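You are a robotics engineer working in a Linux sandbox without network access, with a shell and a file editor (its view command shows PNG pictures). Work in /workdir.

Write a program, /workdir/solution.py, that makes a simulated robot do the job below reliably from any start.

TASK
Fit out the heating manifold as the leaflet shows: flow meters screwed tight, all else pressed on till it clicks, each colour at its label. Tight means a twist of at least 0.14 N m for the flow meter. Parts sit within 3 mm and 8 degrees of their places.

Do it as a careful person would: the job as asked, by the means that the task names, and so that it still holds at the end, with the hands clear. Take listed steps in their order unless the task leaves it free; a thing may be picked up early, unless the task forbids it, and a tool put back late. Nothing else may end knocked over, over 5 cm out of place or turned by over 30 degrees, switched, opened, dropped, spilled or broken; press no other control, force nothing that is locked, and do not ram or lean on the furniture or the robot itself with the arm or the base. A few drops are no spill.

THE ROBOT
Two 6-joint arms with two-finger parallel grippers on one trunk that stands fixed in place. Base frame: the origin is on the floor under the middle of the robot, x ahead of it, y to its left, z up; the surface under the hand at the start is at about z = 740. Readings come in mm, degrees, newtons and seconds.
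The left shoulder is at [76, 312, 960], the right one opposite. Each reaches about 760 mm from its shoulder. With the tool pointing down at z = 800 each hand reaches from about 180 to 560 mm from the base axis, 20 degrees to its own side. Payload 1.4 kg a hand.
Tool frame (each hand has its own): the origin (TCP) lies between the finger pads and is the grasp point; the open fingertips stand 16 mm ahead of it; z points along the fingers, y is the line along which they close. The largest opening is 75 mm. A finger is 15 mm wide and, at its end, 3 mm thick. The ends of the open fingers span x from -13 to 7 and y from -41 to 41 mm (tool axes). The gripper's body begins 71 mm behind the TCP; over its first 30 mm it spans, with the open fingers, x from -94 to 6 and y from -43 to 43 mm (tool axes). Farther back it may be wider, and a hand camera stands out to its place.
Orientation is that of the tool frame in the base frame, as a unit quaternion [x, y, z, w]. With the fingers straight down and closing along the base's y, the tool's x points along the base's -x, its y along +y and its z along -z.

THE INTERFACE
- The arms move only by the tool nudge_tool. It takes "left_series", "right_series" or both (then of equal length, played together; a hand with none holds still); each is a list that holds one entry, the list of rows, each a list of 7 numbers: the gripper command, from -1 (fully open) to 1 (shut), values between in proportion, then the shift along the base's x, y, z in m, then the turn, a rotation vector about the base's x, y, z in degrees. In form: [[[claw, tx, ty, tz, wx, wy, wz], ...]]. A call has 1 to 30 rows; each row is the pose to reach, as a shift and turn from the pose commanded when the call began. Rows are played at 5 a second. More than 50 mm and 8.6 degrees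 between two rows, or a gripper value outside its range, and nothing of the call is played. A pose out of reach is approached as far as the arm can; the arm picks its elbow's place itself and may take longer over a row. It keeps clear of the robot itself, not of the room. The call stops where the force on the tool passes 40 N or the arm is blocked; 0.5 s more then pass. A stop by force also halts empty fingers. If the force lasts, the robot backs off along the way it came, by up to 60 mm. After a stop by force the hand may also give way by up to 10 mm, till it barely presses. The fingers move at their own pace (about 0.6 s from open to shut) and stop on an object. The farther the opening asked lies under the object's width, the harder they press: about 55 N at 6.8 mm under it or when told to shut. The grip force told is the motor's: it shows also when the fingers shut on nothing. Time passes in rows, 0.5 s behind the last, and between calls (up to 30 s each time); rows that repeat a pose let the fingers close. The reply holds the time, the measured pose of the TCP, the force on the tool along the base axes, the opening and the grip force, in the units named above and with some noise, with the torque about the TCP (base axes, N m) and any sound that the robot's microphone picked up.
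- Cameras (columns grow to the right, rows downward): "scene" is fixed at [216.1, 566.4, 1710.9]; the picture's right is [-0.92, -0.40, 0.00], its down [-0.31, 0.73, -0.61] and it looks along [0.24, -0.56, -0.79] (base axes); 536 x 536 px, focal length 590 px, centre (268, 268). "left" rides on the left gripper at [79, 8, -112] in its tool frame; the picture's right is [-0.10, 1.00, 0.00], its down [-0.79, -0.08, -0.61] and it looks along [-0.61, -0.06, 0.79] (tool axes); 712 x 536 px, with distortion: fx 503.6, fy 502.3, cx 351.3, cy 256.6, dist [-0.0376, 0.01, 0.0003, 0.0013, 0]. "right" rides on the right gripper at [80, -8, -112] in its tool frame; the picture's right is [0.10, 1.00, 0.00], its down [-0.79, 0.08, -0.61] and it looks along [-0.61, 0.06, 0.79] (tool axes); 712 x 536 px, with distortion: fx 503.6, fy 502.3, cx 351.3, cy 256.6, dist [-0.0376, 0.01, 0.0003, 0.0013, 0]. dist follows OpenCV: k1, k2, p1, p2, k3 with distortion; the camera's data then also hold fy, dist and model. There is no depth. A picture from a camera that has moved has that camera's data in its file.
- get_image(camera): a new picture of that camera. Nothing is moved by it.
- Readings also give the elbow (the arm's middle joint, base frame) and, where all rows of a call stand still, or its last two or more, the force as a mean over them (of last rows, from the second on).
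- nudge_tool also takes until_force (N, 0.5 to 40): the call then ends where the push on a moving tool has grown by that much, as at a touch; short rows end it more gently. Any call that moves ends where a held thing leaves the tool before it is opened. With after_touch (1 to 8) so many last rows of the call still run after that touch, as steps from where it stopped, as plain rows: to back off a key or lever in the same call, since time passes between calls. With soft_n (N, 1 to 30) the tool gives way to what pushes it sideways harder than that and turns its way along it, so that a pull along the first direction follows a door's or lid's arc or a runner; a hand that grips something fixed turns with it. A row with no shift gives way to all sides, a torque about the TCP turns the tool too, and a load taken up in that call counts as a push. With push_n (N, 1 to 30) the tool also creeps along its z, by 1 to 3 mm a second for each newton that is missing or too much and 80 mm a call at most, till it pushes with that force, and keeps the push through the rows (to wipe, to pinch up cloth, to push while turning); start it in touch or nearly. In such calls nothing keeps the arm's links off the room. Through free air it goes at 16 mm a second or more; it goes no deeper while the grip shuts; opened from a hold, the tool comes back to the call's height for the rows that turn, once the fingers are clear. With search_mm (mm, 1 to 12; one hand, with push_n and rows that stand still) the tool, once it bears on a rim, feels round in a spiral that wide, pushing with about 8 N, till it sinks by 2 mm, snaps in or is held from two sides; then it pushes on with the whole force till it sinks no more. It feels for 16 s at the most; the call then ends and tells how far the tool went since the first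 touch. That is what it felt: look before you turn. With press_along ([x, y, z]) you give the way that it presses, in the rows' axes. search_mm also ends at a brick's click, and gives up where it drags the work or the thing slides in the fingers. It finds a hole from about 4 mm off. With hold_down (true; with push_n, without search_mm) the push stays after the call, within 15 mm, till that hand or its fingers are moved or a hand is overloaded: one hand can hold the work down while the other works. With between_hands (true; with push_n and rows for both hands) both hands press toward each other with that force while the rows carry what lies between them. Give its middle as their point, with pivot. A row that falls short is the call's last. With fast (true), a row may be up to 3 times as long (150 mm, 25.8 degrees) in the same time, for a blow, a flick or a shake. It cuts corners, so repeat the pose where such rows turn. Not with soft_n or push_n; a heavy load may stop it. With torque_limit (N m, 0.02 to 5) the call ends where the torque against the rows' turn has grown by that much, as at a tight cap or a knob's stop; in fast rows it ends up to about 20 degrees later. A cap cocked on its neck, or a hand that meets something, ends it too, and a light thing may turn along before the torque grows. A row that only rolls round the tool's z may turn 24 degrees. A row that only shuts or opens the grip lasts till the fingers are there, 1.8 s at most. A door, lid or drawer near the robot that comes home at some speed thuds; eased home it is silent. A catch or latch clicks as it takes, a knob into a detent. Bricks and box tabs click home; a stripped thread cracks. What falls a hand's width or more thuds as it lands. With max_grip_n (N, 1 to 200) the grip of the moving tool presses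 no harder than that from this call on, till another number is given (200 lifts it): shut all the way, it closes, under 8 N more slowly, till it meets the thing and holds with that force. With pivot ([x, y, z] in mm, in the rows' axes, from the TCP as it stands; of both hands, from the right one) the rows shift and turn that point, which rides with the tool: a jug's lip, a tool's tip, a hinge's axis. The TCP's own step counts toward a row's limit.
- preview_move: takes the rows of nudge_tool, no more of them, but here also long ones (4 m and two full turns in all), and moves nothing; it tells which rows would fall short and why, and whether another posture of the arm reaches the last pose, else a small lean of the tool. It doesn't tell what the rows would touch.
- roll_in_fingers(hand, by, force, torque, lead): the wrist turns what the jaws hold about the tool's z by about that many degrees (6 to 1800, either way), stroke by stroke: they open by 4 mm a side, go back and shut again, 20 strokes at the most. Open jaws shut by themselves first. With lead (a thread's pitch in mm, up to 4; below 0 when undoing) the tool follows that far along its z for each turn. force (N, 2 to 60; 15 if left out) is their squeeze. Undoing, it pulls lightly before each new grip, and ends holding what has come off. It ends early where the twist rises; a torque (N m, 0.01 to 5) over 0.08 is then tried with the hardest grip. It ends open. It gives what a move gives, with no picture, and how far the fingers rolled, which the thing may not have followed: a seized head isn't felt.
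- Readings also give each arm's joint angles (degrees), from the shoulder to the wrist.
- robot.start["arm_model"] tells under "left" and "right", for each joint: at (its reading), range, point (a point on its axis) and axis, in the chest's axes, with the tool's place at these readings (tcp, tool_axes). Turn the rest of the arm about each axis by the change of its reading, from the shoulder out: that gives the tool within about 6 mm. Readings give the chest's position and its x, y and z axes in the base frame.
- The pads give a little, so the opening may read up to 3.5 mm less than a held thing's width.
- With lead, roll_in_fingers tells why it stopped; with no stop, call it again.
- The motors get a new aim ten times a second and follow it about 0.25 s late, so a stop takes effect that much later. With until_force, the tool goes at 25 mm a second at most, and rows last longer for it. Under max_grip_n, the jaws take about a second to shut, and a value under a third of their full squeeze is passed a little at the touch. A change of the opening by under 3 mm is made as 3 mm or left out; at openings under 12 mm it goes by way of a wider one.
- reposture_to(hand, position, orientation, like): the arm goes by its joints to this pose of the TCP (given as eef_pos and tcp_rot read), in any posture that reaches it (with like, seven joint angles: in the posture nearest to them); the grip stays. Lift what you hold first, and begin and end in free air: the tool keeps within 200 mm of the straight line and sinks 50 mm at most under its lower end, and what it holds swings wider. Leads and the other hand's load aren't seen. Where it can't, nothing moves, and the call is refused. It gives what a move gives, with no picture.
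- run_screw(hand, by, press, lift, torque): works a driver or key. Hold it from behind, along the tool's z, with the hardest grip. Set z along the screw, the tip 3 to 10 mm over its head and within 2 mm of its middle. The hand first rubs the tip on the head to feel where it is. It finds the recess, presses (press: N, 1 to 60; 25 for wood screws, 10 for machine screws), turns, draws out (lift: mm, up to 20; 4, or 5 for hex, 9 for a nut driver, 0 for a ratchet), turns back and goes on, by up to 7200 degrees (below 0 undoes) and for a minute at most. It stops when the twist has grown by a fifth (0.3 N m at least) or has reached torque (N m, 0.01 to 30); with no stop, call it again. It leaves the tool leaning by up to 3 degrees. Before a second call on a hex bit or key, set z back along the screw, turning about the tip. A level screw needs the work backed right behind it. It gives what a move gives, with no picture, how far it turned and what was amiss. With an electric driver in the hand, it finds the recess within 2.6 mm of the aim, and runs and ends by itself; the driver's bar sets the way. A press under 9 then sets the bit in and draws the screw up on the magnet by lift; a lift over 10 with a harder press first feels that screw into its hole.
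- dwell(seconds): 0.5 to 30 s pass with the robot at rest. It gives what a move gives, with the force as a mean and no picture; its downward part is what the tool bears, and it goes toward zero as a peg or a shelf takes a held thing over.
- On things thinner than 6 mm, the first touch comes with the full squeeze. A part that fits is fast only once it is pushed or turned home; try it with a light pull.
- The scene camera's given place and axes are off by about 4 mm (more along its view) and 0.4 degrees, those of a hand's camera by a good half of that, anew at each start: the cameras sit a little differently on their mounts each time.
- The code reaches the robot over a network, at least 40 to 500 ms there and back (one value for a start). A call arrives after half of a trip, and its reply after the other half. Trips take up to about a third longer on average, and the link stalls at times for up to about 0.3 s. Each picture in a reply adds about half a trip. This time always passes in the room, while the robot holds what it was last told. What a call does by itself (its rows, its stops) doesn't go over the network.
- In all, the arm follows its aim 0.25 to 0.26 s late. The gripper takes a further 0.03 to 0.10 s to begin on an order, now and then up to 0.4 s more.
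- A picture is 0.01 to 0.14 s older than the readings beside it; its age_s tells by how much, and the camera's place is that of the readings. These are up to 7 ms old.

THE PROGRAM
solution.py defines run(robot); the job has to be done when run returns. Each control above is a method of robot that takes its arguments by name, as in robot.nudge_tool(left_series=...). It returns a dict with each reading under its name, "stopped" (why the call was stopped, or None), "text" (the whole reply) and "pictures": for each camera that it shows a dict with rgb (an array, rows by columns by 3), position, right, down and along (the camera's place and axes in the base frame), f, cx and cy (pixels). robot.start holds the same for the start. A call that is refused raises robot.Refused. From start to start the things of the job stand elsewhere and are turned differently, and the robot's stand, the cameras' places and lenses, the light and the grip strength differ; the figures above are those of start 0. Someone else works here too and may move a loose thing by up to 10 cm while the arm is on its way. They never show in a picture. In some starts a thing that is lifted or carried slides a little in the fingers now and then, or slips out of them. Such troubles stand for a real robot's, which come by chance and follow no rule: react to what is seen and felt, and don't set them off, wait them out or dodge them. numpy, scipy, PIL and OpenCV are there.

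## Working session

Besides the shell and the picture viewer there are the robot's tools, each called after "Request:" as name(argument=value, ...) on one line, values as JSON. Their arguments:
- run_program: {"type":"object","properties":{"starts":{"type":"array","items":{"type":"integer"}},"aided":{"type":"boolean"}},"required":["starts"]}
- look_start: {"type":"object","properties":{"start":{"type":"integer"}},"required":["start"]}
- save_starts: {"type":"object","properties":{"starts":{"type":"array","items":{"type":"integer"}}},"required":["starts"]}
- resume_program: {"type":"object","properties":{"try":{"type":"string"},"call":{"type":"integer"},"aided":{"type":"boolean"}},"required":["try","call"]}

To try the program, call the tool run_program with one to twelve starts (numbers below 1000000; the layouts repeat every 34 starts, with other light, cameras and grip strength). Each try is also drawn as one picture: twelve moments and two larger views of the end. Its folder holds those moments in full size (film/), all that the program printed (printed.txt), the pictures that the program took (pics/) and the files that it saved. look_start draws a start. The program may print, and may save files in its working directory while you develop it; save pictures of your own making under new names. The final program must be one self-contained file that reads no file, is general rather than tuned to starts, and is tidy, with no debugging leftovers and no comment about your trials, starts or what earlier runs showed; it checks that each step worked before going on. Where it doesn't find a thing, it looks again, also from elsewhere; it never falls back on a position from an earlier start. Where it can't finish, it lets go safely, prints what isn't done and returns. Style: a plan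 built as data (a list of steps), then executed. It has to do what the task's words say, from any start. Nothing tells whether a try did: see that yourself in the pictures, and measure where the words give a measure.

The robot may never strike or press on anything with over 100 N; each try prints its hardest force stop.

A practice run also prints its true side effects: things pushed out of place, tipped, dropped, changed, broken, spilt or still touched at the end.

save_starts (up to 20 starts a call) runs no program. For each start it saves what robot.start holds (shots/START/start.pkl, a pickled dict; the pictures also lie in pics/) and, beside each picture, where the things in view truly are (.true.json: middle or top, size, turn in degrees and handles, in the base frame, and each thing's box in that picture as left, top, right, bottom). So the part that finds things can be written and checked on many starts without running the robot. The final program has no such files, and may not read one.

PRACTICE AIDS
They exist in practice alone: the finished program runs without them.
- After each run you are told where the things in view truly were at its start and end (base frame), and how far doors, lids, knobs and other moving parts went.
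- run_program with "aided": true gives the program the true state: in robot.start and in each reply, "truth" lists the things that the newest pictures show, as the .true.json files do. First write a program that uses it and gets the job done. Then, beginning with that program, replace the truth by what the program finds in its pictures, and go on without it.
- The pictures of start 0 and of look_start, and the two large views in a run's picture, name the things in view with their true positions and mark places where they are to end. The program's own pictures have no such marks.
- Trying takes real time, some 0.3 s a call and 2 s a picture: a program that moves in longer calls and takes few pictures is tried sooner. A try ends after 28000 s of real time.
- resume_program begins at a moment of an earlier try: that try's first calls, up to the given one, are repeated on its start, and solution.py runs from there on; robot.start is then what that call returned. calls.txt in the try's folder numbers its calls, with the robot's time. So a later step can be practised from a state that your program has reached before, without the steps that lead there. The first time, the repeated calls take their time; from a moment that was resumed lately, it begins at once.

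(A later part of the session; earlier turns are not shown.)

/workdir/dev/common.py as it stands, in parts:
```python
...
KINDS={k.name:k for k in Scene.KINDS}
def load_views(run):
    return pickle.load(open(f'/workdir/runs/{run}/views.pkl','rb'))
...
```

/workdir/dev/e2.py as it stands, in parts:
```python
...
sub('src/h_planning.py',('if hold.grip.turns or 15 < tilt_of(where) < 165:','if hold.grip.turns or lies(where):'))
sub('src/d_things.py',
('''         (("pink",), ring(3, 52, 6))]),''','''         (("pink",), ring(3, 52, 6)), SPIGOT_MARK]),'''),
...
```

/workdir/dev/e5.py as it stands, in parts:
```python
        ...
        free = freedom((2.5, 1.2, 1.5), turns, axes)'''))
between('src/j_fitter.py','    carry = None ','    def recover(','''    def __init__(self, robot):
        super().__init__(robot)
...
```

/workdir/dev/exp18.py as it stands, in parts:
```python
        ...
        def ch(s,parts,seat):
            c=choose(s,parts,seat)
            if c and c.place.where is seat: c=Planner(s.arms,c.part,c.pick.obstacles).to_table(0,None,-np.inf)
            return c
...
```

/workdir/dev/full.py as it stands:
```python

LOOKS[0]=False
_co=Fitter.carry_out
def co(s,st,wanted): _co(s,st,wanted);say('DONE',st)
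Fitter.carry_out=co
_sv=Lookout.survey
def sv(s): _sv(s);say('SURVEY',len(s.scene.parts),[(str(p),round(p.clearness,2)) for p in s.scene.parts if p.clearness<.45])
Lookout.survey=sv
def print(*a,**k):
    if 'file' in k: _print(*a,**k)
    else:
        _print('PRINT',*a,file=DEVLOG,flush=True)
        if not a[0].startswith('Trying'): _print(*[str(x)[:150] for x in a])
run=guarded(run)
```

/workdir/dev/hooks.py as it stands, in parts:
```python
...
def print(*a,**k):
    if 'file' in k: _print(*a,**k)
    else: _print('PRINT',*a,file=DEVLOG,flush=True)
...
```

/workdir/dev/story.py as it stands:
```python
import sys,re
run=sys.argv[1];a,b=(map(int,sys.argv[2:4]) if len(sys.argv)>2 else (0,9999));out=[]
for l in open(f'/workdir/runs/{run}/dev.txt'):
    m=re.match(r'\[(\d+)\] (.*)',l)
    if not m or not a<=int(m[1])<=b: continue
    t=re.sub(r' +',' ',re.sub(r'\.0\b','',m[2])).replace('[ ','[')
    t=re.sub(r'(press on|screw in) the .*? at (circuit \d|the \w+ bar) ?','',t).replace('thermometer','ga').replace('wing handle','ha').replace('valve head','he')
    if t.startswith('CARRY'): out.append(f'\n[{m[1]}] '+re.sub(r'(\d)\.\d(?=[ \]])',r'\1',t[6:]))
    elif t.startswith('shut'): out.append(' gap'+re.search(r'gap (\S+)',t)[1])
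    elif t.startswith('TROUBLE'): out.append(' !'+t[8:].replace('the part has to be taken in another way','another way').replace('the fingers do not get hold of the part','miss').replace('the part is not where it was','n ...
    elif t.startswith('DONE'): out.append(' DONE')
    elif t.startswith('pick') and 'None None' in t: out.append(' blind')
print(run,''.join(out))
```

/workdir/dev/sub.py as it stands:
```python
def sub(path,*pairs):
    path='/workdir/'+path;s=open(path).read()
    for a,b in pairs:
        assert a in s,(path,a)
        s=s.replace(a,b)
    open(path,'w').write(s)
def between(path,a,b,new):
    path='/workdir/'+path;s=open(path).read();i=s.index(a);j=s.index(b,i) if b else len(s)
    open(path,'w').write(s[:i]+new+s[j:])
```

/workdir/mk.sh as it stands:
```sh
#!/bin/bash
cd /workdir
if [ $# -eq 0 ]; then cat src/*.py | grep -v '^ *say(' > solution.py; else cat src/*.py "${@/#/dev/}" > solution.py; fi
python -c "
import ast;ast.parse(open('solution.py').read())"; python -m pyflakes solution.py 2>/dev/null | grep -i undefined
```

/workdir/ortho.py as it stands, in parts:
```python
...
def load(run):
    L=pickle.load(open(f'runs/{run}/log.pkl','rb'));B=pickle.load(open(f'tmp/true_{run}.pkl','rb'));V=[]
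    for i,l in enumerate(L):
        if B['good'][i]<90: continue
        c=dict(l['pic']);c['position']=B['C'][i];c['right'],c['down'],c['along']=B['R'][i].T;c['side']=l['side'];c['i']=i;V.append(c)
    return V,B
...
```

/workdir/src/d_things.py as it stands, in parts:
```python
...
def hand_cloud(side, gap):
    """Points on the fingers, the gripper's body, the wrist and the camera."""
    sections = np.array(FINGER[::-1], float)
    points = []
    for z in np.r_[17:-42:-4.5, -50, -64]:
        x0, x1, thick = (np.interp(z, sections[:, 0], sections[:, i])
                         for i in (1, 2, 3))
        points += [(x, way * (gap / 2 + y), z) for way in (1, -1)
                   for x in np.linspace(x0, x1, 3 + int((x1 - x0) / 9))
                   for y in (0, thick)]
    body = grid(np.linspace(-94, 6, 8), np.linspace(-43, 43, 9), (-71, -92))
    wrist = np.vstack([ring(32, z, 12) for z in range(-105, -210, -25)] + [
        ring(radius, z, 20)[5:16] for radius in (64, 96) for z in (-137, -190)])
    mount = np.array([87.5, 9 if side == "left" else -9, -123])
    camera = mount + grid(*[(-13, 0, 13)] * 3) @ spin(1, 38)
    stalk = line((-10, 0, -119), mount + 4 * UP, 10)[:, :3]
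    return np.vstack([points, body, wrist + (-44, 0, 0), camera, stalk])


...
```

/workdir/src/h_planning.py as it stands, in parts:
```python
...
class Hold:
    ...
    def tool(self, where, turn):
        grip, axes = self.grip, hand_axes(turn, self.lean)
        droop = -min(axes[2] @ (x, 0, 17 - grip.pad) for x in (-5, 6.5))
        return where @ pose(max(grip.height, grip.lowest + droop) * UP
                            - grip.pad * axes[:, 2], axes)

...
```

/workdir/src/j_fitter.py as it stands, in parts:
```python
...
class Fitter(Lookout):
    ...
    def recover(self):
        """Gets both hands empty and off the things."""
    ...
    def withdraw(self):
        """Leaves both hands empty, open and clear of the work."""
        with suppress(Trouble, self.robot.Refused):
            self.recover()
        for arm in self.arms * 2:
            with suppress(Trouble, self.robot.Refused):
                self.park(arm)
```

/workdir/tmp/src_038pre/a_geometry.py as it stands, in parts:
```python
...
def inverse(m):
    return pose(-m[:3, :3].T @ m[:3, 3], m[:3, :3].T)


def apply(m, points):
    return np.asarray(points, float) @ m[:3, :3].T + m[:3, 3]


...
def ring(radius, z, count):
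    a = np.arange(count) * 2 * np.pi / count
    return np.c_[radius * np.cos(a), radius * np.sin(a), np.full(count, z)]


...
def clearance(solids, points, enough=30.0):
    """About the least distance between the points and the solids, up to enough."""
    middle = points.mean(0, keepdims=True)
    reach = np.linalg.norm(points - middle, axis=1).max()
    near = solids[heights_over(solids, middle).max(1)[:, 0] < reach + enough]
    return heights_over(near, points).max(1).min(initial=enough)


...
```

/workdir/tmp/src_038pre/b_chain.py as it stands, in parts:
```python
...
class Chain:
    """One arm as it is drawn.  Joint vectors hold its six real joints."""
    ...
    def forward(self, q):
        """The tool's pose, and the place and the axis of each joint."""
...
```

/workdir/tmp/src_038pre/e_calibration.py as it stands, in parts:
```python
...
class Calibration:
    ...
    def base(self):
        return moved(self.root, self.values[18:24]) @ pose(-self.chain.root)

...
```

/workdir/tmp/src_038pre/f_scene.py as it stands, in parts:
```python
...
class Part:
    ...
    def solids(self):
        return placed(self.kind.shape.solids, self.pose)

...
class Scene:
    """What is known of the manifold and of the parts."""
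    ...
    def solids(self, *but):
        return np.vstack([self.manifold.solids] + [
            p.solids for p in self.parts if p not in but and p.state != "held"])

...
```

```bash
cd /workdir/dev; python - <<'E'
from common import *
np.set_printoptions(precision=0)
P=pickle.load(open('/workdir/runs/039_start270/plays.pkl','rb'));V=load_views('039_start270');v=V[84];ch=Chain('right')
pp=[q for q in P if q['side']=='right' and q['call']<v['call']][-1];base=v['tool']@inverse(ch.tool(pp['links']))
sc=Scene();sc.parts=[Part(KINDS[k],c,p,s) for k,c,p,s in v['parts']]
for p in P:
    if 401<=p['call']<=406:
        T,pl,h=ch.forward(p['links']);T=base@T;O=sc.solids()
        R=[[round(float(clearance(O,apply(T,q[None]+(-44,0,0)),60))) for q in ring(r,z,20)] for r,z in ((64,-137),(96,-137))]
        print(p['call'],p['who'],T[:3,3],p['q'],'cloud',round(clearance(O,apply(T,hand_cloud('right',33)))),'joints',apply(base,pl[2:5]).round().tolist(),p['F'])
        if p['call']==403: print(R)
E
grep -l "leant on" ../runs/0[3-9]*/dev.txt | head -20; grep -h "leant on" ../runs/03[5-7]*/dev.txt | head
```

```text
402 follow [-182.  -33.  768.] [ 16.  43. 105.  40.  66.  70.] cloud 6 joints [[-276.0, -163.0, 1153.0], [-104.0, -115.0, 974.0], [-115.0, -119.0, 901.0]] [-0.2, -1.0, 0.5]
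403 lower [-179.  -33.  766.] [ 16.  43. 105.  39.  66.  70.] cloud 5 joints [[-275.0, -163.0, 1152.0], [-104.0, -116.0, 973.0], [-115.0, -120.0, 900.0]] [-1.4, 0.6, 2.5]
[[60, 60, 60, 48, 34, 16, 5, 17, 32, 33, 31, 46, 55, 60, 60, 60, 60, 60, 60, 60], [60, 60, 60, 35, 24, 17, 10, 19, 26, 21, 32, 34, 56, 60, 60, 60, 60, 60, 60, 60]]
404 relax [-179.  -33.  766.] [ 16.  43. 105.  39.  66.  70.] cloud 6 joints [[-275.0, -163.0, 1152.0], [-104.0, -117.0, 973.0], [-115.0, -120.0, 900.0]] [-0.6, 0.0, 0.2]
405 set_fingers [-179.  -33.  766.] [ 16.  43. 105.  39.  66.  70.] cloud 6 joints [[-275.0, -163.0, 1152.0], [-104.0, -117.0, 973.0], [-115.0, -121.0, 900.0]] [0.4, -0.4, -0.4]
406 follow [-165.  -50.  817.] [ 12.  38. 100.  50.  67.  66.] cloud 13 joints [[-290.0, -178.0, 1168.0], [-88.0, -135.0, 1023.0], [-101.0, -138.0, 950.0]] [-0.5, 0.7, -1.6]
../runs/030_start38/dev.txt
../runs/030_start41/dev.txt
../runs/030_start42/dev.txt
../runs/039_start270/dev.txt
```

```bash
cd /workdir/dev; export OMP_NUM_THREADS=1 OPENBLAS_NUM_THREADS=1; python - <<'E'
from sub import *
sub('src/d_things.py',("ring(radius, z, 20)[5:16] for radius in (64, 96) for z in (-137, -190)])","ring(radius, z, 28)[6:23] for radius in (56, 76, 96) for z in (-132, -190)])"))
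between('src/j_fitter.py','''        with suppress(Trouble, self.robot.Refused):
            self.recover()
        for arm in self.arms * 2:''',None,'''        for arm in self.arms * 2:
            for move in (self.recover, partial(self.park, arm)):
                with suppress(Trouble, self.robot.Refused):
                    move()
''')
E
tail -c 300 ../src/j_fitter.py | cat -A | tail -4; head -c 100 ../src/k_plan.py | cat -A | head -4
time (python testplan.py 31 9 14 21 > ../tmp/p6.txt & python testplan.py 10 17 2 26 > ../tmp/p32.txt; wait); cat ../tmp/p6.txt ../tmp/p32.txt | awk '{for(i=1;i<=NF;i++) if($i=="w" && $(i+1)<-19) {print; break}} /TIGHT|ROUTE|NOWAY|LOOP|LUMP|drawn/{print "!!",$0}' | sed 's/\.00//g; s/  */ /g' | cut -c1-130; grep -c . ../tmp/p6.txt ../tmp/p32.txt
```

```text
        for arm in self.arms * 2:$
            for move in (self.recover, partial(self.park, arm)):$
                with suppress(Trouble, self.robot.Refused):$
                    move()$
$
$
# ---------------------------------------------------------------- the plan$
$
31 flow meter [ 5 316 747] t0 r g25/21 lean 46 42>7 w -22.0 to [-50 -82.50] t0 1s 
31 blue wing handle [ 50 -424 740] t0 r g55/17 lean 34 -27>120 w -25.0 to [-225 20] t0 15s 
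31 blue wing handle [-225 20 740] t0 l g55/17 lean 38 -60>-0 w -25.0 to [ 50 202.50] t0 36s 
9 flow meter [142 345 747] t0 l g25/21 lean 38 -1>-60 w -20.3 to [-50 -82.50] t0 1s 
9 blue wing handle [ 119 -406 740] t0 r g55/17 lean 42 -36>120 w -22.1 to [-225 70] t0 8s 
9 blue wing handle [-225 70 740] t0 l g55/17 lean 30 -60>-0 w -21.9 to [ 50 202.50] t0 1s 
14 flow meter [-35 364 747] t0 l g25/21 lean 38 11>-60 w -20.3 to [-50 -82.50] t0 1s 
14 lock collar [ 149 -102 740] t0 r g33/13 lean 38 40>15 swung w -31.3 to [-50 -82.50] t0 2s 
14 blue wing handle [ 99 -364 740] t0 r g55/17 lean 34 10>-45 w -21.6 to [-150 70] t0 12s 
14 blue wing handle [-150 70 740] t0 l g55/17 lean 30 -45>-0 w -21.6 to [ 50 202.50] t0 1s 
21 flow meter [ 61 324 747] t0 l g25/21 lean 38 -2>-60 w -19.9 to [-50 -82.50] t0 1s 
21 blue wing handle [ 76 -385 740] t0 r g55/17 lean 30 -19>-45 w -21.6 to [-150 70] t0 12s 
21 blue wing handle [-150 70 740] t0 l g55/17 lean 30 -45>-0 w -21.6 to [ 50 202.50] t0 1s 
10 flow meter [-170 348 747] t0 l g25/21 lean 38 -11>-60 w -20.0 to [-50 -82.50] t0 1s 
10 lock collar [ 161 -110 740] t0 r g33/13 lean 42 35>15 swung w -19.9 to [-50 -82.50] t0 1s 
10 green valve head [ 192 -225 740] t0 r g42/42 lean 50 -3>30 w -19.8 to [50 82.50] t0 1s 
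10 blue wing handle [ 65 -431 740] t0 r g14/11 lean 42 -71>45 w -21.6 to [-150 70] t0 17s 
10 blue wing handle [-150 70 740] t0 l g55/17 lean 30 -45>-0 w -21.6 to [ 50 202.50] t0 1s 
17 flow meter [-13 332 747] t0 l g25/21 lean 38 -8>-60 w -19.9 to [-50 -82.50] t0 1s 
17 blue wing handle [ 91 -409 740] t0 r g55/17 lean 38 7>120 w -21.7 to [-225 20] t0 10s 
17 blue wing handle [-225 20 740] t0 l g55/17 lean 30 -60>-0 w -21.7 to [ 50 202.50] t0 1s 
2 flow meter [-35 343 747] t0 l g25/21 lean 38 -2>-60 w -19.9 to [-50 -82.50] t0 1s 
2 yellow valve head [ 200 -316 740] t0 r g42/42 lean 50 -4>38 w -23.5 to [50 27.50] t0 1s 
2 blue wing handle [ 67 -391 740] t0 r g55/17 lean 26 -37>-45 w -21.6 to [-150 70] t0 17s 
2 blue wing handle [-150 70 740] t0 l g55/17 lean 30 -45>-0 w -21.6 to [ 50 202.50] t0 1s 
26 flow meter [ 32 373 747] t0 l g25/21 lean 38 -4>-60 w -19.9 to [-50 -82.50] t0 1s 
26 green valve head [ 192 -327 740] t0 r g42/42 lean 50 3>30 w -22.6 to [50 82.50] t0 1s 
26 blue wing handle [ -55 -401 740] t0 r g14/11 lean 18 -110>45 w -21.6 to [-150 70] t0 19s 
26 blue wing handle [-150 70 740] t0 l g55/17 lean 30 -45>-0 w -21.6 to [ 50 202.50] t0 1s 
../tmp/p6.txt:91
../tmp/p32.txt:92
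real	4m25.352s
user	8m40.944s
sys	0m1.974s
```

```bash
cd /workdir/dev; grep -h "CARRY.*blue wing handle \[" ../runs/037_start{275,276,279,280}/dev.txt | sed 's/.*bar //; s/\.0//g; s/  */ /g'; cd ..; cp -r src tmp/src_040; ./mk.sh hooks.py full.py; awk 'length>100' src/*.py | grep -v "^ *say(" | head
```

```text
blue wing handle [ 80 -387 739] t0 r g14/11 lean 38 -73>45 w -22.5 to [-150 70] t0
blue wing handle [-151 69 740] t0 l g55/17 lean 34 -45>-0 w -22.5 to [ 50 202.5] t0
blue wing handle [ 50 -423 740] t0 r g55/17 lean 26 -8>135 w -22.4 to [-225 120] t0
blue wing handle [-225 123 740] t0 l g55/17 lean 34 -45>-0 w -22.4 to [ 50 202.5] t0
blue wing handle [ 140 -406 740] t0 r g55/17 lean 54 15>75 w -23.7 to [-225 120] t0
blue wing handle [-223 121 740] t0 l g55/17 lean 26 -105>-0 w -23.7 to [ 50 202.5] t0
blue wing handle [ -84 -442 740] t0 r g14/11 lean 10 50>45 w -22.4 to [-225 120] t0
blue wing handle [-226 119 740] t0 l g55/17 lean 34 -45>-0 w -22.4 to [ 50 202.5] t0
```

Request:
run_program(starts=[281,282,283,284,285,286,287,288,289,290,291,292])

```text
start 281: the program ran to its end; ended at 2361 s after 995 calls; force stops 0; side effects: none; picture: runs/040_start281/film.png
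truly, at the start (base frame, mm): flow meter middle [493.0, 294.0, 777.0], turned -98.0 degrees; flow meter middle [554.0, 285.0, 777.0], turned -98.0 degrees; flow meter middle [615.0, 276.0, 777.0], turned -98.0 degrees; flow meter middle [677.0, 268.0, 777.0], turned -98.0 degrees; lock collar middle [401.0, -231.0, 750.0], turned -88.0 degrees; lock collar middle [442.0, -308.0, 750.0], turned -113.0 degrees; lock collar middle [514.0, -294.0, 750.0], turned -69.0 degrees; lock collar middle [635.0, -291.0, 750.0], turned -100.0 degrees; valve head middle [560.0, -362.0, 766.0], turned -86.0 degrees; valve head middle [324.0, -271.0, 766.0], turned -112.0 degrees; valve head middle [630.0, -394.0, 766.0], turned -87.0 degrees; valve head middle [479.0, -396.0, 766.0], turned -114.0 degrees; pipe thermometer middle [501.0, 353.0, 759.0], turned -98.0 degrees; pipe thermometer middle [563.0, 344.0, 759.0], turned -98.0 degrees; wing handle middle [422.0, -379.0, 752.0], turned -80.0 degrees; wing handle middle [654.0, -483.0, 752.0], turned -126.0 degrees
truly, at the end (base frame, mm): flow meter middle [485.0, 5.0, 834.0], turned -152.0 degrees; flow meter middle [485.0, -50.0, 834.0], turned -145.0 degrees; flow meter middle [485.0, -105.0, 834.0], turned -154.0 degrees; flow meter middle [485.0, -160.0, 834.0], turned -162.0 degrees; lock collar middle [485.0, -50.0, 824.0], turned -36.0 degrees; lock collar middle [485.0, 5.0, 824.0], turned -68.0 degrees; lock collar middle [485.0, -105.0, 824.0], turned 22.0 degrees; lock collar middle [485.0, -160.0, 824.0], turned -69.0 degrees; valve head middle [585.0, 5.0, 864.0], turned -48.0 degrees; valve head middle [585.0, -50.0, 864.0], turned -108.0 degrees; valve head middle [585.0, -105.0, 864.0], turned -34.0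 degrees; valve head middle [585.0, -160.0, 864.0], turned -54.0 degrees; pipe thermometer middle [485.0, 65.0, 817.0], turned -90.0 degrees; pipe thermometer middle [585.0, 65.0, 852.0], turned -89.0 degrees; wing handle middle [485.0, 125.0, 818.0], turned -90.0 degrees; wing handle middle [585.0, 125.0, 854.0], turned 90.0 degrees
The manifold is fitted out.

start 282: the program ran to its end; ended at 2447 s after 967 calls; force stops 0; side effects: none; picture: runs/040_start282/film.png
truly, at the start (base frame, mm): flow meter middle [365.0, 271.0, 777.0], turned -86.0 degrees; flow meter middle [427.0, 275.0, 777.0], turned -86.0 degrees; flow meter middle [489.0, 280.0, 777.0], turned -86.0 degrees; flow meter middle [551.0, 284.0, 777.0], turned -86.0 degrees; lock collar middle [337.0, -206.0, 750.0], turned -70.0 degrees; lock collar middle [489.0, -332.0, 750.0], turned -77.0 degrees; lock collar middle [564.0, -314.0, 750.0], turned -102.0 degrees; lock collar middle [696.0, -186.0, 750.0], turned -70.0 degrees; valve head middle [583.0, -390.0, 766.0], turned -89.0 degrees; valve head middle [410.0, -428.0, 766.0], turned -114.0 degrees; valve head middle [727.0, -301.0, 766.0], turned -100.0 degrees; valve head middle [522.0, -430.0, 766.0], turned -91.0 degrees; pipe thermometer middle [361.0, 331.0, 759.0], turned -86.0 degrees; pipe thermometer middle [423.0, 335.0, 759.0], turned -86.0 degrees; wing handle middle [449.0, -502.0, 752.0], turned -79.0 degrees; wing handle middle [601.0, -508.0, 752.0], turned -71.0 degrees
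truly, at the end (base frame, mm): flow meter middle [485.0, -105.0, 834.0], turned -131.0 degrees; flow meter middle [485.0, -160.0, 834.0], turned -144.0 degrees; flow meter middle [485.0, -50.0, 834.0], turned -129.0 degrees; flow meter middle [485.0, 5.0, 834.0], turned -138.0 degrees; lock collar middle [485.0, -50.0, 824.0], turned -32.0 degrees; lock collar middle [485.0, -105.0, 824.0], turned -2.0 degrees; lock collar middle [485.0, 5.0, 824.0], turned -57.0 degrees; lock collar middle [485.0, -160.0, 824.0], turned -84.0 degrees; valve head middle [585.0, 5.0, 864.0], turned -51.0 degrees; valve head middle [585.0, -50.0, 864.0], turned -46.0 degrees; valve head middle [585.0, -105.0, 864.0], turned -63.0 degrees; valve head middle [585.0, -160.0, 864.0], turned -31.0 degrees; pipe thermometer middle [485.0, 65.0, 818.0], turned -90.0 degrees; pipe thermometer middle [585.0, 65.0, 852.0], turned -89.0 degrees; wing handle middle [485.0, 125.0, 818.0], turned 90.0 degrees; wing handle middle [585.0, 125.0, 854.0], turned 89.0 degrees
The manifold is fitted out.

start 283: the program ran to its end; ended at 2345 s after 994 calls; force stops 0; side effects: none; picture: runs/040_start283/film.png
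truly, at the start (base frame, mm): flow meter middle [401.0, 224.0, 777.0], turned -69.0 degrees; flow meter middle [458.0, 246.0, 777.0], turned -69.0 degrees; flow meter middle [516.0, 269.0, 777.0], turned -69.0 degrees; flow meter middle [574.0, 291.0, 777.0], turned -69.0 degrees; lock collar middle [394.0, -329.0, 750.0], turned -105.0 degrees; lock collar middle [497.0, -342.0, 750.0], turned -114.0 degrees; lock collar middle [500.0, -281.0, 750.0], turned -87.0 degrees; lock collar middle [566.0, -298.0, 750.0], turned -84.0 degrees; valve head middle [565.0, -396.0, 766.0], turned -96.0 degrees; valve head middle [356.0, -259.0, 766.0], turned -118.0 degrees; valve head middle [693.0, -371.0, 766.0], turned -77.0 degrees; valve head middle [412.0, -401.0, 766.0], turned -114.0 degrees; pipe thermometer middle [379.0, 280.0, 759.0], turned -69.0 degrees; pipe thermometer middle [437.0, 302.0, 759.0], turned -69.0 degrees; wing handle middle [460.0, -502.0, 752.0], turned -100.0 degrees; wing handle middle [639.0, -434.0, 752.0], turned -81.0 degrees
truly, at the end (base frame, mm): flow meter middle [486.0, -105.0, 834.0], turned -106.0 degrees; flow meter middle [486.0, -50.0, 834.0], turned -105.0 degrees; flow meter middle [486.0, -160.0, 834.0], turned -136.0 degrees; flow meter middle [486.0, 5.0, 834.0], turned -107.0 degrees; lock collar middle [486.0, -50.0, 824.0], turned -99.0 degrees; lock collar middle [486.0, 5.0, 824.0], turned -61.0 degrees; lock collar middle [486.0, -105.0, 824.0], turned 33.0 degrees; lock collar middle [486.0, -160.0, 824.0], turned -2.0 degrees; valve head middle [586.0, 4.0, 864.0], turned -59.0 degrees; valve head middle [586.0, -51.0, 864.0], turned -95.0 degrees; valve head middle [586.0, -106.0, 864.0], turned -24.0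 degrees; valve head middle [586.0, -161.0, 864.0], turned -55.0 degrees; pipe thermometer middle [486.0, 65.0, 816.0], turned -91.0 degrees; pipe thermometer middle [586.0, 64.0, 853.0], turned -89.0 degrees; wing handle middle [486.0, 125.0, 818.0], turned -90.0 degrees; wing handle middle [586.0, 124.0, 854.0], turned -90.0 degrees
The manifold is fitted out.

start 284: the program ran to its end; ended at 1789 s after 777 calls; force stops 0; side effects: none; picture: runs/040_start284/film.png
truly, at the start (base frame, mm): flow meter middle [468.0, 234.0, 777.0], turned -86.0 degrees; flow meter middle [529.0, 238.0, 777.0], turned -86.0 degrees; flow meter middle [591.0, 243.0, 777.0], turned -86.0 degrees; flow meter middle [653.0, 248.0, 777.0], turned -86.0 degrees; lock collar middle [330.0, -244.0, 750.0], turned -84.0 degrees; lock collar middle [396.0, -208.0, 750.0], turned -110.0 degrees; lock collar middle [477.0, -288.0, 750.0], turned -116.0 degrees; lock collar middle [552.0, -299.0, 750.0], turned -101.0 degrees; valve head middle [559.0, -367.0, 766.0], turned -84.0 degrees; valve head middle [387.0, -363.0, 766.0], turned -76.0 degrees; valve head middle [622.0, -402.0, 766.0], turned -95.0 degrees; valve head middle [482.0, -370.0, 766.0], turned -103.0 degrees; pipe thermometer middle [463.0, 294.0, 759.0], turned -86.0 degrees; pipe thermometer middle [525.0, 298.0, 759.0], turned -86.0 degrees; wing handle middle [345.0, -489.0, 752.0], turned -74.0 degrees; wing handle middle [489.0, -440.0, 752.0], turned -100.0 degrees
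truly, at the end (base frame, mm): flow meter middle [485.0, -50.0, 834.0], turned -115.0 degrees; flow meter middle [485.0, 5.0, 834.0], turned -115.0 degrees; flow meter middle [485.0, -105.0, 834.0], turned -131.0 degrees; flow meter middle [485.0, -160.0, 834.0], turned -138.0 degrees; lock collar middle [485.0, -50.0, 824.0], turned -46.0 degrees; lock collar middle [485.0, 5.0, 824.0], turned -80.0 degrees; lock collar middle [485.0, -160.0, 824.0], turned -41.0 degrees; lock collar middle [485.0, -105.0, 824.0], turned 34.0 degrees; valve head middle [585.0, 5.0, 864.0], turned -47.0 degrees; valve head middle [585.0, -50.0, 864.0], turned -16.0 degrees; valve head middle [585.0, -105.0, 864.0], turned 179.0 degrees; valve head middle [560.0, -225.0, 760.0], turned 70.0 degrees; pipe thermometer middle [463.0, 294.0, 759.0], turned -86.0 degrees; pipe thermometer middle [525.0, 298.0, 759.0], turned -86.0 degrees; wing handle middle [345.0, -489.0, 752.0], turned -74.0 degrees; wing handle middle [489.0, -440.0, 752.0], turned -100.0 degrees
Stopped: gave up trying to press on the orange valve head at circuit 4.
Not done: press on the orange valve head at circuit 4; press on the blue thermometer at the return bar; press on the red thermometer at the flow bar;

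start 285: the program ran to its end; ended at 2351 s after 1026 calls; force stops 1, the hardest at 40 N; side effects: none; picture: runs/040_start285/film.png
truly, at the start (base frame, mm): flow meter middle [505.0, 263.0, 777.0], turned -78.0 degrees; flow meter middle [565.0, 276.0, 777.0], turned -78.0 degrees; flow meter middle [626.0, 289.0, 777.0], turned -78.0 degrees; flow meter middle [687.0, 301.0, 777.0], turned -78.0 degrees; lock collar middle [334.0, -212.0, 750.0], turned -102.0 degrees; lock collar middle [461.0, -297.0, 750.0], turned -115.0 degrees; lock collar middle [556.0, -310.0, 750.0], turned -101.0 degrees; valve head middle [574.0, -397.0, 766.0], turned -119.0 degrees; valve head middle [344.0, -342.0, 766.0], turned -115.0 degrees; valve head middle [710.0, -273.0, 766.0], turned -104.0 degrees; valve head middle [478.0, -372.0, 766.0], turned -56.0 degrees; pipe thermometer middle [492.0, 322.0, 759.0], turned -78.0 degrees; pipe thermometer middle [553.0, 335.0, 759.0], turned -78.0 degrees; wing handle middle [403.0, -408.0, 752.0], turned -105.0 degrees; wing handle middle [496.0, -482.0, 752.0], turned -69.0 degrees; air vent middle [614.0, 347.0, 775.0], turned -78.0 degrees
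truly, at the end (base frame, mm): flow meter middle [485.0, 5.0, 834.0], turned -109.0 degrees; flow meter middle [485.0, -50.0, 834.0], turned -145.0 degrees; flow meter middle [485.0, -105.0, 834.0], turned -135.0 degrees; flow meter middle [485.0, -160.0, 834.0], turned -153.0 degrees; lock collar middle [485.0, 5.0, 824.0], turned -79.0 degrees; lock collar middle [485.0, -50.0, 824.0], turned -116.0 degrees; lock collar middle [485.0, -160.0, 824.0], turned -106.0 degrees; lock collar middle [485.0, -105.0, 824.0], turned -48.0 degrees; valve head middle [585.0, 5.0, 864.0], turned -75.0 degrees; valve head middle [585.0, -50.0, 864.0], turned -41.0 degrees; valve head middle [585.0, -105.0, 864.0], turned -66.0 degrees; valve head middle [585.0, -160.0, 864.0], turned -3.0 degrees; pipe thermometer middle [485.0, 65.0, 817.0], turned -90.0 degrees; pipe thermometer middle [585.0, 65.0, 853.0], turned -90.0 degrees; wing handle middle [485.0, 125.0, 818.0], turned 90.0 degrees; wing handle middle [585.0, 125.0, 854.0], turned 90.0 degrees
The manifold is fitted out.

start 286: the program ran to its end; ended at 2738 s after 1111 calls; force stops 0; side effects: none; picture: runs/040_start286/film.png
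truly, at the start (base frame, mm): flow meter middle [388.0, 233.0, 777.0], turned -64.0 degrees; flow meter middle [444.0, 260.0, 777.0], turned -64.0 degrees; flow meter middle [500.0, 287.0, 777.0], turned -64.0 degrees; flow meter middle [555.0, 315.0, 777.0], turned -64.0 degrees; lock collar middle [369.0, -266.0, 750.0], turned -127.0 degrees; lock collar middle [464.0, -330.0, 750.0], turned -52.0 degrees; lock collar middle [684.0, -179.0, 750.0], turned -88.0 degrees; lock collar middle [526.0, -311.0, 750.0], turned -92.0 degrees; valve head middle [581.0, -369.0, 766.0], turned -85.0 degrees; valve head middle [318.0, -375.0, 766.0], turned -73.0 degrees; valve head middle [768.0, -323.0, 766.0], turned -105.0 degrees; valve head middle [416.0, -412.0, 766.0], turned -86.0 degrees; pipe thermometer middle [362.0, 287.0, 759.0], turned -64.0 degrees; pipe thermometer middle [417.0, 314.0, 759.0], turned -64.0 degrees; wing handle middle [478.0, -405.0, 752.0], turned -88.0 degrees; wing handle middle [634.0, -441.0, 752.0], turned -80.0 degrees
truly, at the end (base frame, mm): flow meter middle [485.0, -50.0, 834.0], turned -95.0 degrees; flow meter middle [485.0, 5.0, 834.0], turned -87.0 degrees; flow meter middle [485.0, -160.0, 834.0], turned -137.0 degrees; flow meter middle [485.0, -105.0, 834.0], turned -131.0 degrees; lock collar middle [485.0, 5.0, 824.0], turned -90.0 degrees; lock collar middle [485.0, -50.0, 824.0], turned 8.0 degrees; lock collar middle [485.0, -105.0, 824.0], turned -72.0 degrees; lock collar middle [485.0, -160.0, 824.0], turned -7.0 degrees; valve head middle [585.0, 5.0, 864.0], turned -47.0 degrees; valve head middle [585.0, -50.0, 864.0], turned 25.0 degrees; valve head middle [585.0, -105.0, 864.0], turned -58.0 degrees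; valve head middle [585.0, -160.0, 864.0], turned -26.0 degrees; pipe thermometer middle [485.0, 65.0, 817.0], turned -90.0 degrees; pipe thermometer middle [585.0, 65.0, 853.0], turned -89.0 degrees; wing handle middle [485.0, 125.0, 818.0], turned -90.0 degrees; wing handle middle [585.0, 125.0, 854.0], turned -91.0 degrees
The manifold is fitted out.

start 287: the program ran to its end; ended at 2383 s after 1016 calls; force stops 1, the hardest at 40 N; side effects: none; picture: runs/040_start287/film.png
truly, at the start (base frame, mm): flow meter middle [358.0, 243.0, 777.0], turned -90.0 degrees; flow meter middle [420.0, 243.0, 777.0], turned -90.0 degrees; flow meter middle [482.0, 242.0, 777.0], turned -90.0 degrees; flow meter middle [544.0, 242.0, 777.0], turned -90.0 degrees; lock collar middle [504.0, -370.0, 750.0], turned -60.0 degrees; lock collar middle [466.0, -299.0, 750.0], turned -61.0 degrees; lock collar middle [529.0, -283.0, 750.0], turned -96.0 degrees; lock collar middle [604.0, -332.0, 750.0], turned -125.0 degrees; valve head middle [584.0, -401.0, 766.0], turned -80.0 degrees; valve head middle [346.0, -276.0, 766.0], turned -82.0 degrees; valve head middle [726.0, -261.0, 766.0], turned -116.0 degrees; valve head middle [436.0, -368.0, 766.0], turned -88.0 degrees; pipe thermometer middle [358.0, 303.0, 759.0], turned -90.0 degrees; pipe thermometer middle [420.0, 303.0, 759.0], turned -90.0 degrees; wing handle middle [352.0, -479.0, 752.0], turned -100.0 degrees; wing handle middle [702.0, -336.0, 752.0], turned -105.0 degrees
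truly, at the end (base frame, mm): flow meter middle [485.0, -160.0, 834.0], turned -129.0 degrees; flow meter middle [485.0, -105.0, 834.0], turned -134.0 degrees; flow meter middle [485.0, 5.0, 834.0], turned -120.0 degrees; flow meter middle [485.0, -50.0, 834.0], turned -126.0 degrees; lock collar middle [485.0, 5.0, 824.0], turned -7.0 degrees; lock collar middle [485.0, -105.0, 824.0], turned -106.0 degrees; lock collar middle [485.0, -160.0, 824.0], turned -141.0 degrees; lock collar middle [485.0, -50.0, 824.0], turned -56.0 degrees; valve head middle [585.0, 5.0, 864.0], turned -42.0 degrees; valve head middle [585.0, -50.0, 864.0], turned -75.0 degrees; valve head middle [585.0, -105.0, 864.0], turned -78.0 degrees; valve head middle [585.0, -160.0, 864.0], turned -35.0 degrees; pipe thermometer middle [485.0, 65.0, 818.0], turned -91.0 degrees; pipe thermometer middle [585.0, 65.0, 852.0], turned -89.0 degrees; wing handle middle [485.0, 125.0, 818.0], turned -90.0 degrees; wing handle middle [585.0, 125.0, 854.0], turned 90.0 degrees
The manifold is fitted out.

start 288: the program ran to its end; ended at 2412 s after 971 calls; force stops 0; side effects: none; picture: runs/040_start288/film.png
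truly, at the start (base frame, mm): flow meter middle [477.0, 276.0, 777.0], turned -82.0 degrees; flow meter middle [539.0, 285.0, 777.0], turned -82.0 degrees; flow meter middle [600.0, 294.0, 777.0], turned -82.0 degrees; flow meter middle [661.0, 303.0, 777.0], turned -82.0 degrees; lock collar middle [303.0, -271.0, 750.0], turned -66.0 degrees; lock collar middle [509.0, -302.0, 750.0], turned -74.0 degrees; lock collar middle [581.0, -289.0, 750.0], turned -107.0 degrees; lock collar middle [644.0, -340.0, 750.0], turned -118.0 degrees; valve head middle [575.0, -365.0, 766.0], turned -110.0 degrees; valve head middle [416.0, -361.0, 766.0], turned -89.0 degrees; valve head middle [733.0, -395.0, 766.0], turned -88.0 degrees; valve head middle [489.0, -371.0, 766.0], turned -96.0 degrees; pipe thermometer middle [469.0, 336.0, 759.0], turned -82.0 degrees; pipe thermometer middle [530.0, 344.0, 759.0], turned -82.0 degrees; wing handle middle [442.0, -509.0, 752.0], turned -46.0 degrees; wing handle middle [504.0, -448.0, 752.0], turned -104.0 degrees
truly, at the end (base frame, mm): flow meter middle [485.0, -105.0, 834.0], turned -134.0 degrees; flow meter middle [485.0, -50.0, 834.0], turned -127.0 degrees; flow meter middle [485.0, 5.0, 834.0], turned -134.0 degrees; flow meter middle [485.0, -160.0, 834.0], turned -141.0 degrees; lock collar middle [485.0, -50.0, 824.0], turned -6.0 degrees; lock collar middle [485.0, 5.0, 824.0], turned 1.0 degrees; lock collar middle [485.0, -160.0, 824.0], turned -31.0 degrees; lock collar middle [485.0, -105.0, 824.0], turned -102.0 degrees; valve head middle [585.0, 5.0, 864.0], turned -72.0 degrees; valve head middle [585.0, -50.0, 864.0], turned -36.0 degrees; valve head middle [585.0, -105.0, 864.0], turned -43.0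 degrees; valve head middle [585.0, -160.0, 864.0], turned -43.0 degrees; pipe thermometer middle [485.0, 65.0, 817.0], turned -90.0 degrees; pipe thermometer middle [585.0, 65.0, 853.0], turned -89.0 degrees; wing handle middle [485.0, 125.0, 818.0], turned -90.0 degrees; wing handle middle [585.0, 125.0, 854.0], turned 89.0 degrees
The manifold is fitted out.

start 289: the program ran to its end; ended at 2359 s after 1018 calls; force stops 0; side effects: none; picture: runs/040_start289/film.png
truly, at the start (base frame, mm): flow meter middle [462.0, 240.0, 777.0], turned -76.0 degrees; flow meter middle [522.0, 255.0, 777.0], turned -76.0 degrees; flow meter middle [583.0, 270.0, 777.0], turned -76.0 degrees; flow meter middle [643.0, 285.0, 777.0], turned -76.0 degrees; lock collar middle [334.0, -180.0, 750.0], turned -102.0 degrees; lock collar middle [399.0, -303.0, 750.0], turned -57.0 degrees; lock collar middle [534.0, -305.0, 750.0], turned -96.0 degrees; lock collar middle [607.0, -307.0, 750.0], turned -73.0 degrees; valve head middle [582.0, -368.0, 766.0], turned -97.0 degrees; valve head middle [392.0, -414.0, 766.0], turned -96.0 degrees; valve head middle [708.0, -415.0, 766.0], turned -70.0 degrees; valve head middle [491.0, -375.0, 766.0], turned -125.0 degrees; pipe thermometer middle [448.0, 299.0, 759.0], turned -76.0 degrees; pipe thermometer middle [508.0, 313.0, 759.0], turned -76.0 degrees; wing handle middle [474.0, -505.0, 752.0], turned -102.0 degrees; wing handle middle [625.0, -487.0, 752.0], turned -83.0 degrees
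truly, at the end (base frame, mm): flow meter middle [485.0, 5.0, 834.0], turned -106.0 degrees; flow meter middle [485.0, -50.0, 834.0], turned -115.0 degrees; flow meter middle [485.0, -160.0, 834.0], turned -136.0 degrees; flow meter middle [485.0, -105.0, 834.0], turned -130.0 degrees; lock collar middle [485.0, 5.0, 824.0], turned -72.0 degrees; lock collar middle [485.0, -50.0, 824.0], turned 4.0 degrees; lock collar middle [485.0, -105.0, 824.0], turned 9.0 degrees; lock collar middle [485.0, -160.0, 824.0], turned -118.0 degrees; valve head middle [585.0, 5.0, 864.0], turned -59.0 degrees; valve head middle [585.0, -50.0, 864.0], turned -29.0 degrees; valve head middle [585.0, -105.0, 864.0], turned -24.0 degrees; valve head middle [585.0, -160.0, 864.0], turned -72.0 degrees; pipe thermometer middle [485.0, 65.0, 817.0], turned -90.0 degrees; pipe thermometer middle [585.0, 65.0, 852.0], turned -90.0 degrees; wing handle middle [485.0, 125.0, 818.0], turned -90.0 degrees; wing handle middle [585.0, 125.0, 854.0], turned 90.0 degrees
The manifold is fitted out.

start 290: the program ran to its end; ended at 2285 s after 982 calls; force stops 0; side effects: none; picture: runs/040_start290/film.png
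truly, at the start (base frame, mm): flow meter middle [414.0, 257.0, 777.0], turned -68.0 degrees; flow meter middle [472.0, 280.0, 777.0], turned -68.0 degrees; flow meter middle [529.0, 303.0, 777.0], turned -68.0 degrees; flow meter middle [587.0, 326.0, 777.0], turned -68.0 degrees; lock collar middle [350.0, -177.0, 750.0], turned -51.0 degrees; lock collar middle [406.0, -314.0, 750.0], turned -77.0 degrees; lock collar middle [520.0, -294.0, 750.0], turned -74.0 degrees; lock collar middle [631.0, -298.0, 750.0], turned -104.0 degrees; valve head middle [585.0, -386.0, 766.0], turned -85.0 degrees; valve head middle [397.0, -418.0, 766.0], turned -101.0 degrees; valve head middle [651.0, -397.0, 766.0], turned -94.0 degrees; valve head middle [506.0, -393.0, 766.0], turned -72.0 degrees; pipe thermometer middle [392.0, 312.0, 759.0], turned -68.0 degrees; pipe thermometer middle [449.0, 335.0, 759.0], turned -68.0 degrees; wing handle middle [480.0, -482.0, 752.0], turned -111.0 degrees; wing handle middle [603.0, -492.0, 752.0], turned -116.0 degrees
truly, at the end (base frame, mm): flow meter middle [485.0, -50.0, 834.0], turned -105.0 degrees; flow meter middle [485.0, -105.0, 834.0], turned -115.0 degrees; flow meter middle [485.0, 5.0, 834.0], turned -103.0 degrees; flow meter middle [485.0, -160.0, 834.0], turned -151.0 degrees; lock collar middle [485.0, 5.0, 824.0], turned -28.0 degrees; lock collar middle [485.0, -50.0, 824.0], turned -24.0 degrees; lock collar middle [485.0, -105.0, 824.0], turned 31.0 degrees; lock collar middle [485.0, -160.0, 824.0], turned -65.0 degrees; valve head middle [585.0, 5.0, 864.0], turned -47.0 degrees; valve head middle [585.0, -50.0, 864.0], turned -33.0 degrees; valve head middle [585.0, -105.0, 864.0], turned -41.0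 degrees; valve head middle [585.0, -160.0, 864.0], turned -11.0 degrees; pipe thermometer middle [485.0, 65.0, 817.0], turned -90.0 degrees; pipe thermometer middle [585.0, 65.0, 854.0], turned -90.0 degrees; wing handle middle [485.0, 125.0, 818.0], turned 90.0 degrees; wing handle middle [585.0, 125.0, 854.0], turned -91.0 degrees
The manifold is fitted out.

start 291: the program ran to its end; ended at 2195 s after 953 calls; force stops 0; side effects: none; picture: runs/040_start291/film.png
truly, at the start (base frame, mm): flow meter middle [447.0, 228.0, 777.0], turned -68.0 degrees; flow meter middle [504.0, 251.0, 777.0], turned -68.0 degrees; flow meter middle [562.0, 275.0, 777.0], turned -68.0 degrees; flow meter middle [619.0, 298.0, 777.0], turned -68.0 degrees; lock collar middle [387.0, -310.0, 750.0], turned -82.0 degrees; lock collar middle [449.0, -289.0, 750.0], turned -99.0 degrees; lock collar middle [566.0, -319.0, 750.0], turned -78.0 degrees; lock collar middle [660.0, -331.0, 750.0], turned -87.0 degrees; valve head middle [585.0, -405.0, 766.0], turned -95.0 degrees; valve head middle [421.0, -388.0, 766.0], turned -100.0 degrees; valve head middle [722.0, -313.0, 766.0], turned -112.0 degrees; valve head middle [485.0, -382.0, 766.0], turned -103.0 degrees; pipe thermometer middle [424.0, 284.0, 759.0], turned -68.0 degrees; pipe thermometer middle [482.0, 307.0, 759.0], turned -68.0 degrees; wing handle middle [418.0, -502.0, 752.0], turned -114.0 degrees; wing handle middle [517.0, -483.0, 752.0], turned -114.0 degrees
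truly, at the end (base frame, mm): flow meter middle [485.0, -50.0, 834.0], turned -106.0 degrees; flow meter middle [485.0, 5.0, 834.0], turned -113.0 degrees; flow meter middle [485.0, -160.0, 834.0], turned -136.0 degrees; flow meter middle [485.0, -105.0, 834.0], turned -129.0 degrees; lock collar middle [485.0, 5.0, 824.0], turned -37.0 degrees; lock collar middle [485.0, -105.0, 824.0], turned -84.0 degrees; lock collar middle [485.0, -50.0, 824.0], turned -25.0 degrees; lock collar middle [485.0, -160.0, 824.0], turned -72.0 degrees; valve head middle [585.0, 5.0, 864.0], turned -58.0 degrees; valve head middle [585.0, -50.0, 864.0], turned -39.0 degrees; valve head middle [585.0, -105.0, 864.0], turned -74.0 degrees; valve head middle [585.0, -160.0, 864.0], turned -50.0 degrees; pipe thermometer middle [485.0, 65.0, 817.0], turned -90.0 degrees; pipe thermometer middle [585.0, 65.0, 853.0], turned -89.0 degrees; wing handle middle [485.0, 125.0, 818.0], turned 90.0 degrees; wing handle middle [585.0, 125.0, 854.0], turned -90.0 degrees
The manifold is fitted out.

start 292: the program ran to its end; ended at 2627 s after 1045 calls; force stops 0; side effects: none; picture: runs/040_start292/film.png
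truly, at the start (base frame, mm): flow meter middle [360.0, 336.0, 777.0], turned -124.0 degrees; flow meter middle [412.0, 301.0, 777.0], turned -124.0 degrees; flow meter middle [463.0, 267.0, 777.0], turned -124.0 degrees; flow meter middle [514.0, 232.0, 777.0], turned -124.0 degrees; lock collar middle [356.0, -275.0, 750.0], turned -116.0 degrees; lock collar middle [495.0, -306.0, 750.0], turned -81.0 degrees; lock collar middle [550.0, -328.0, 750.0], turned -87.0 degrees; lock collar middle [667.0, -314.0, 750.0], turned -111.0 degrees; valve head middle [559.0, -388.0, 766.0], turned -92.0 degrees; valve head middle [346.0, -400.0, 766.0], turned -59.0 degrees; valve head middle [667.0, -415.0, 766.0], turned -63.0 degrees; valve head middle [457.0, -381.0, 766.0], turned -92.0 degrees; pipe thermometer middle [394.0, 386.0, 759.0], turned -124.0 degrees; pipe thermometer middle [445.0, 351.0, 759.0], turned -124.0 degrees; wing handle middle [465.0, -493.0, 752.0], turned -83.0 degrees; wing handle middle [703.0, -488.0, 752.0], turned -65.0 degrees
truly, at the end (base frame, mm): flow meter middle [485.0, 5.0, 834.0], turned -167.0 degrees; flow meter middle [485.0, -50.0, 834.0], turned -163.0 degrees; flow meter middle [485.0, -160.0, 834.0], turned -134.0 degrees; flow meter middle [485.0, -105.0, 834.0], turned 176.0 degrees; lock collar middle [485.0, 5.0, 824.0], turned -79.0 degrees; lock collar middle [485.0, -50.0, 824.0], turned -35.0 degrees; lock collar middle [485.0, -105.0, 824.0], turned -26.0 degrees; lock collar middle [485.0, -160.0, 824.0], turned -94.0 degrees; valve head middle [585.0, 5.0, 864.0], turned -54.0 degrees; valve head middle [585.0, -50.0, 864.0], turned 17.0 degrees; valve head middle [585.0, -105.0, 864.0], turned -9.0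 degrees; valve head middle [585.0, -160.0, 864.0], turned -32.0 degrees; pipe thermometer middle [485.0, 65.0, 817.0], turned -90.0 degrees; pipe thermometer middle [585.0, 65.0, 853.0], turned -90.0 degrees; wing handle middle [485.0, 125.0, 818.0], turned 90.0 degrees; wing handle middle [585.0, 125.0, 854.0], turned 89.0 degrees
The manifold is fitted out.
```

```bash
cd /workdir/dev; python sum.py 040 | cut -c1-170 | head -70; python story.py 040_start284 660 800
```

```text
040_start281 me me me me co co(p2) co co he he(c2) he he ga ga ha(c2)(k2@835) ha(c2) ve(c2)(p2) ve(c2)
  [632] yellow valve head: the part is not where it was
  [929] >> heard: snap / stopped in row 11 (right hand): the arm was blocked; the commanded pose is now the measured one
  [993] REVIEW [] 3
040_start282 me me me me co co co co(p2) he he he he ga ga ha(c2) ha(c2) ve(c2) ve(c2)
  [965] REVIEW [] 4
040_start283 me me me me co co(c2) co co he he he he ga ga ha(c2) ha(c2) ve(c2) ve(c2)
  [540] lock collar: the fingers do not get hold of the part
  [992] REVIEW [] 3
040_start284 me me me me co co co(p2) co he he he(c4)
  [650] purple valve head: the right arm was stopped: stopped in row 12 (right hand): the held thing left the tool; th
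  [747] orange valve head: the right arm was stopped: stopped in row 11 (right hand): the held thing left the tool; th
  [757] orange valve head: no hand can get at the part
040_start285 me me me(k2@385) me(c2) co co co(p2) co(c2) he(c2) he he he ga ga ha(c2) ha(c2)(k2@913) ve(c2) ve(c2)
  [646] green valve head: the part is not where it was
  [808] >> heard: snap / stopped in row 8 (left hand): the force on the tool passed its limit at 40 N (the readings are from after the sto
  [1024] REVIEW [] 3
040_start286 me me me me co co(c2) co(c3) co(c2) he he he(c2) he ga ga(p2) ha(c3) ha(c2) ve(c4)(p2) ve(c3)(p2)
  [496] lock collar: the right arm was stopped: stopped in row 11 (right hand): the held thing left the tool; the comm
  [532] lock collar: the part has to be taken in another way
  [841] blue wing handle: the left arm was stopped: stopped in row 6 (left hand): the held thing left the tool; the co
  [959] air vent: the right arm was stopped: stopped in row 5 (right hand): the held thing left the tool; the commande
  [1109] REVIEW [] 4
040_start287 me me(k2@276) me(k2@390) me co co co co he he he he ga ga ha(c2)(p2) ha(c2) ve(c2)(p2) ve(c4)
  [721] >> heard: snap / stopped in row 8 (left hand): the force on the tool passed its limit at 40 N (the readings are from after the sto
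  [795] >> heard: snap / stopped in row 10 (left hand): the arm was blocked; the commanded pose is now the measured one
  [914] air vent: the left arm was stopped: stopped in row 14 (left hand): the held thing left the tool; the commanded
  [948] air vent: the part has to be taken in another way
  [1014] REVIEW [] 3
040_start288 me me me me co co(c2)(p2) co(c2) co(p2) he he he he ga ga ha(c2) ha(c2) ve(c2) ve(c2)(p2)
  [525] lock collar: the fingers do not get hold of the part
  [555] lock collar: the part is not where it was
  [969] REVIEW [] 3
040_start289 me me me me co co co(c2)(p2) co(c2)(p2) he he he he ga ga(c2) ha(c2)(k2@848) ha(c2)(k2@906)(p2) ve(c2) ve(c2)(p2)
  [549] lock collar: the fingers do not get hold of the part
  [579] lock collar: the part is not where it was
  [761] red thermometer: the left arm was stopped: stopped in row 7 (left hand): the held thing left the tool; the com
  [1016] REVIEW [] 4
040_start290 me me me me co(p2) co co co he he he he ga ga(p2) ha(c2) ha(c2)(p2) ve(c2)(p2) ve(c2)
  [522] >> heard: snap / stopped in row 10 (right hand): the arm was blocked; the commanded pose is now the measured one
  [980] REVIEW [('blue thermometer', ['fast', 'fast', 'seated', 'seated'])] 4
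040_start291 me me me me co co co co he he he he ga(p2) ga ha(c2) ha(c2) ve(c2)(p2) ve(c2)(p2)
  [718] >> heard: snap / stopped in row 9 (left hand): the arm was blocked; the commanded pose is now the measured one
  [885] >> heard: snap / stopped in row 10 (right hand): the arm was blocked; the commanded pose is now the measured one
  [951] REVIEW [] 3
040_start292 me me me me co co co co(p2) he he he he ga ga ha(c5)(k4@894) ha(c2) ve(c2)(p2) ve(c2)
  [794] blue wing handle: the left arm was stopped: stopped in row 6 (left hand): the held thing left the tool; the co
  [984] >> heard: snap / stopped in row 10 (right hand): the arm was blocked; the commanded pose is now the measured one
  [1043] REVIEW [] 3
040_start284 
[669] purple he [-30 -241 762] t90 r g42/38 lean -90 -80>45 w -14 to [-166 38] t90 gap41
[688] purple he [-169 37 761] t90 r g42/38 lean -48 45>120 w -14 to [-185 20] t0 gap40.3
[708] purple he [-184 22 740] t0 r g42/42 lean 34 38>45 w -9 to [50 -27] t0 gap40.6 DONE
[733] orange he [-54 -292 742] t0 r g42/42 lean 30 -8>45 w -8 to [50 -82] t0 gap40.8 !the right arm was stopped: stopped in row 11 (right hand): the held thing l
[754] None
[757] LUMP None !no hand can get at the part
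[757] None
[760] LUMP None !no hand can get at the part
[760] None
[763] LUMP None !no hand can get at the part
[763] None
[766] LUMP None !no hand can get at the part
[766] None
[769] LUMP None !no hand can get at the part
[769] None
[772] LUMP None !no hand can get at the part
[772] None
[775] LUMP None !no hand can get at the part
```

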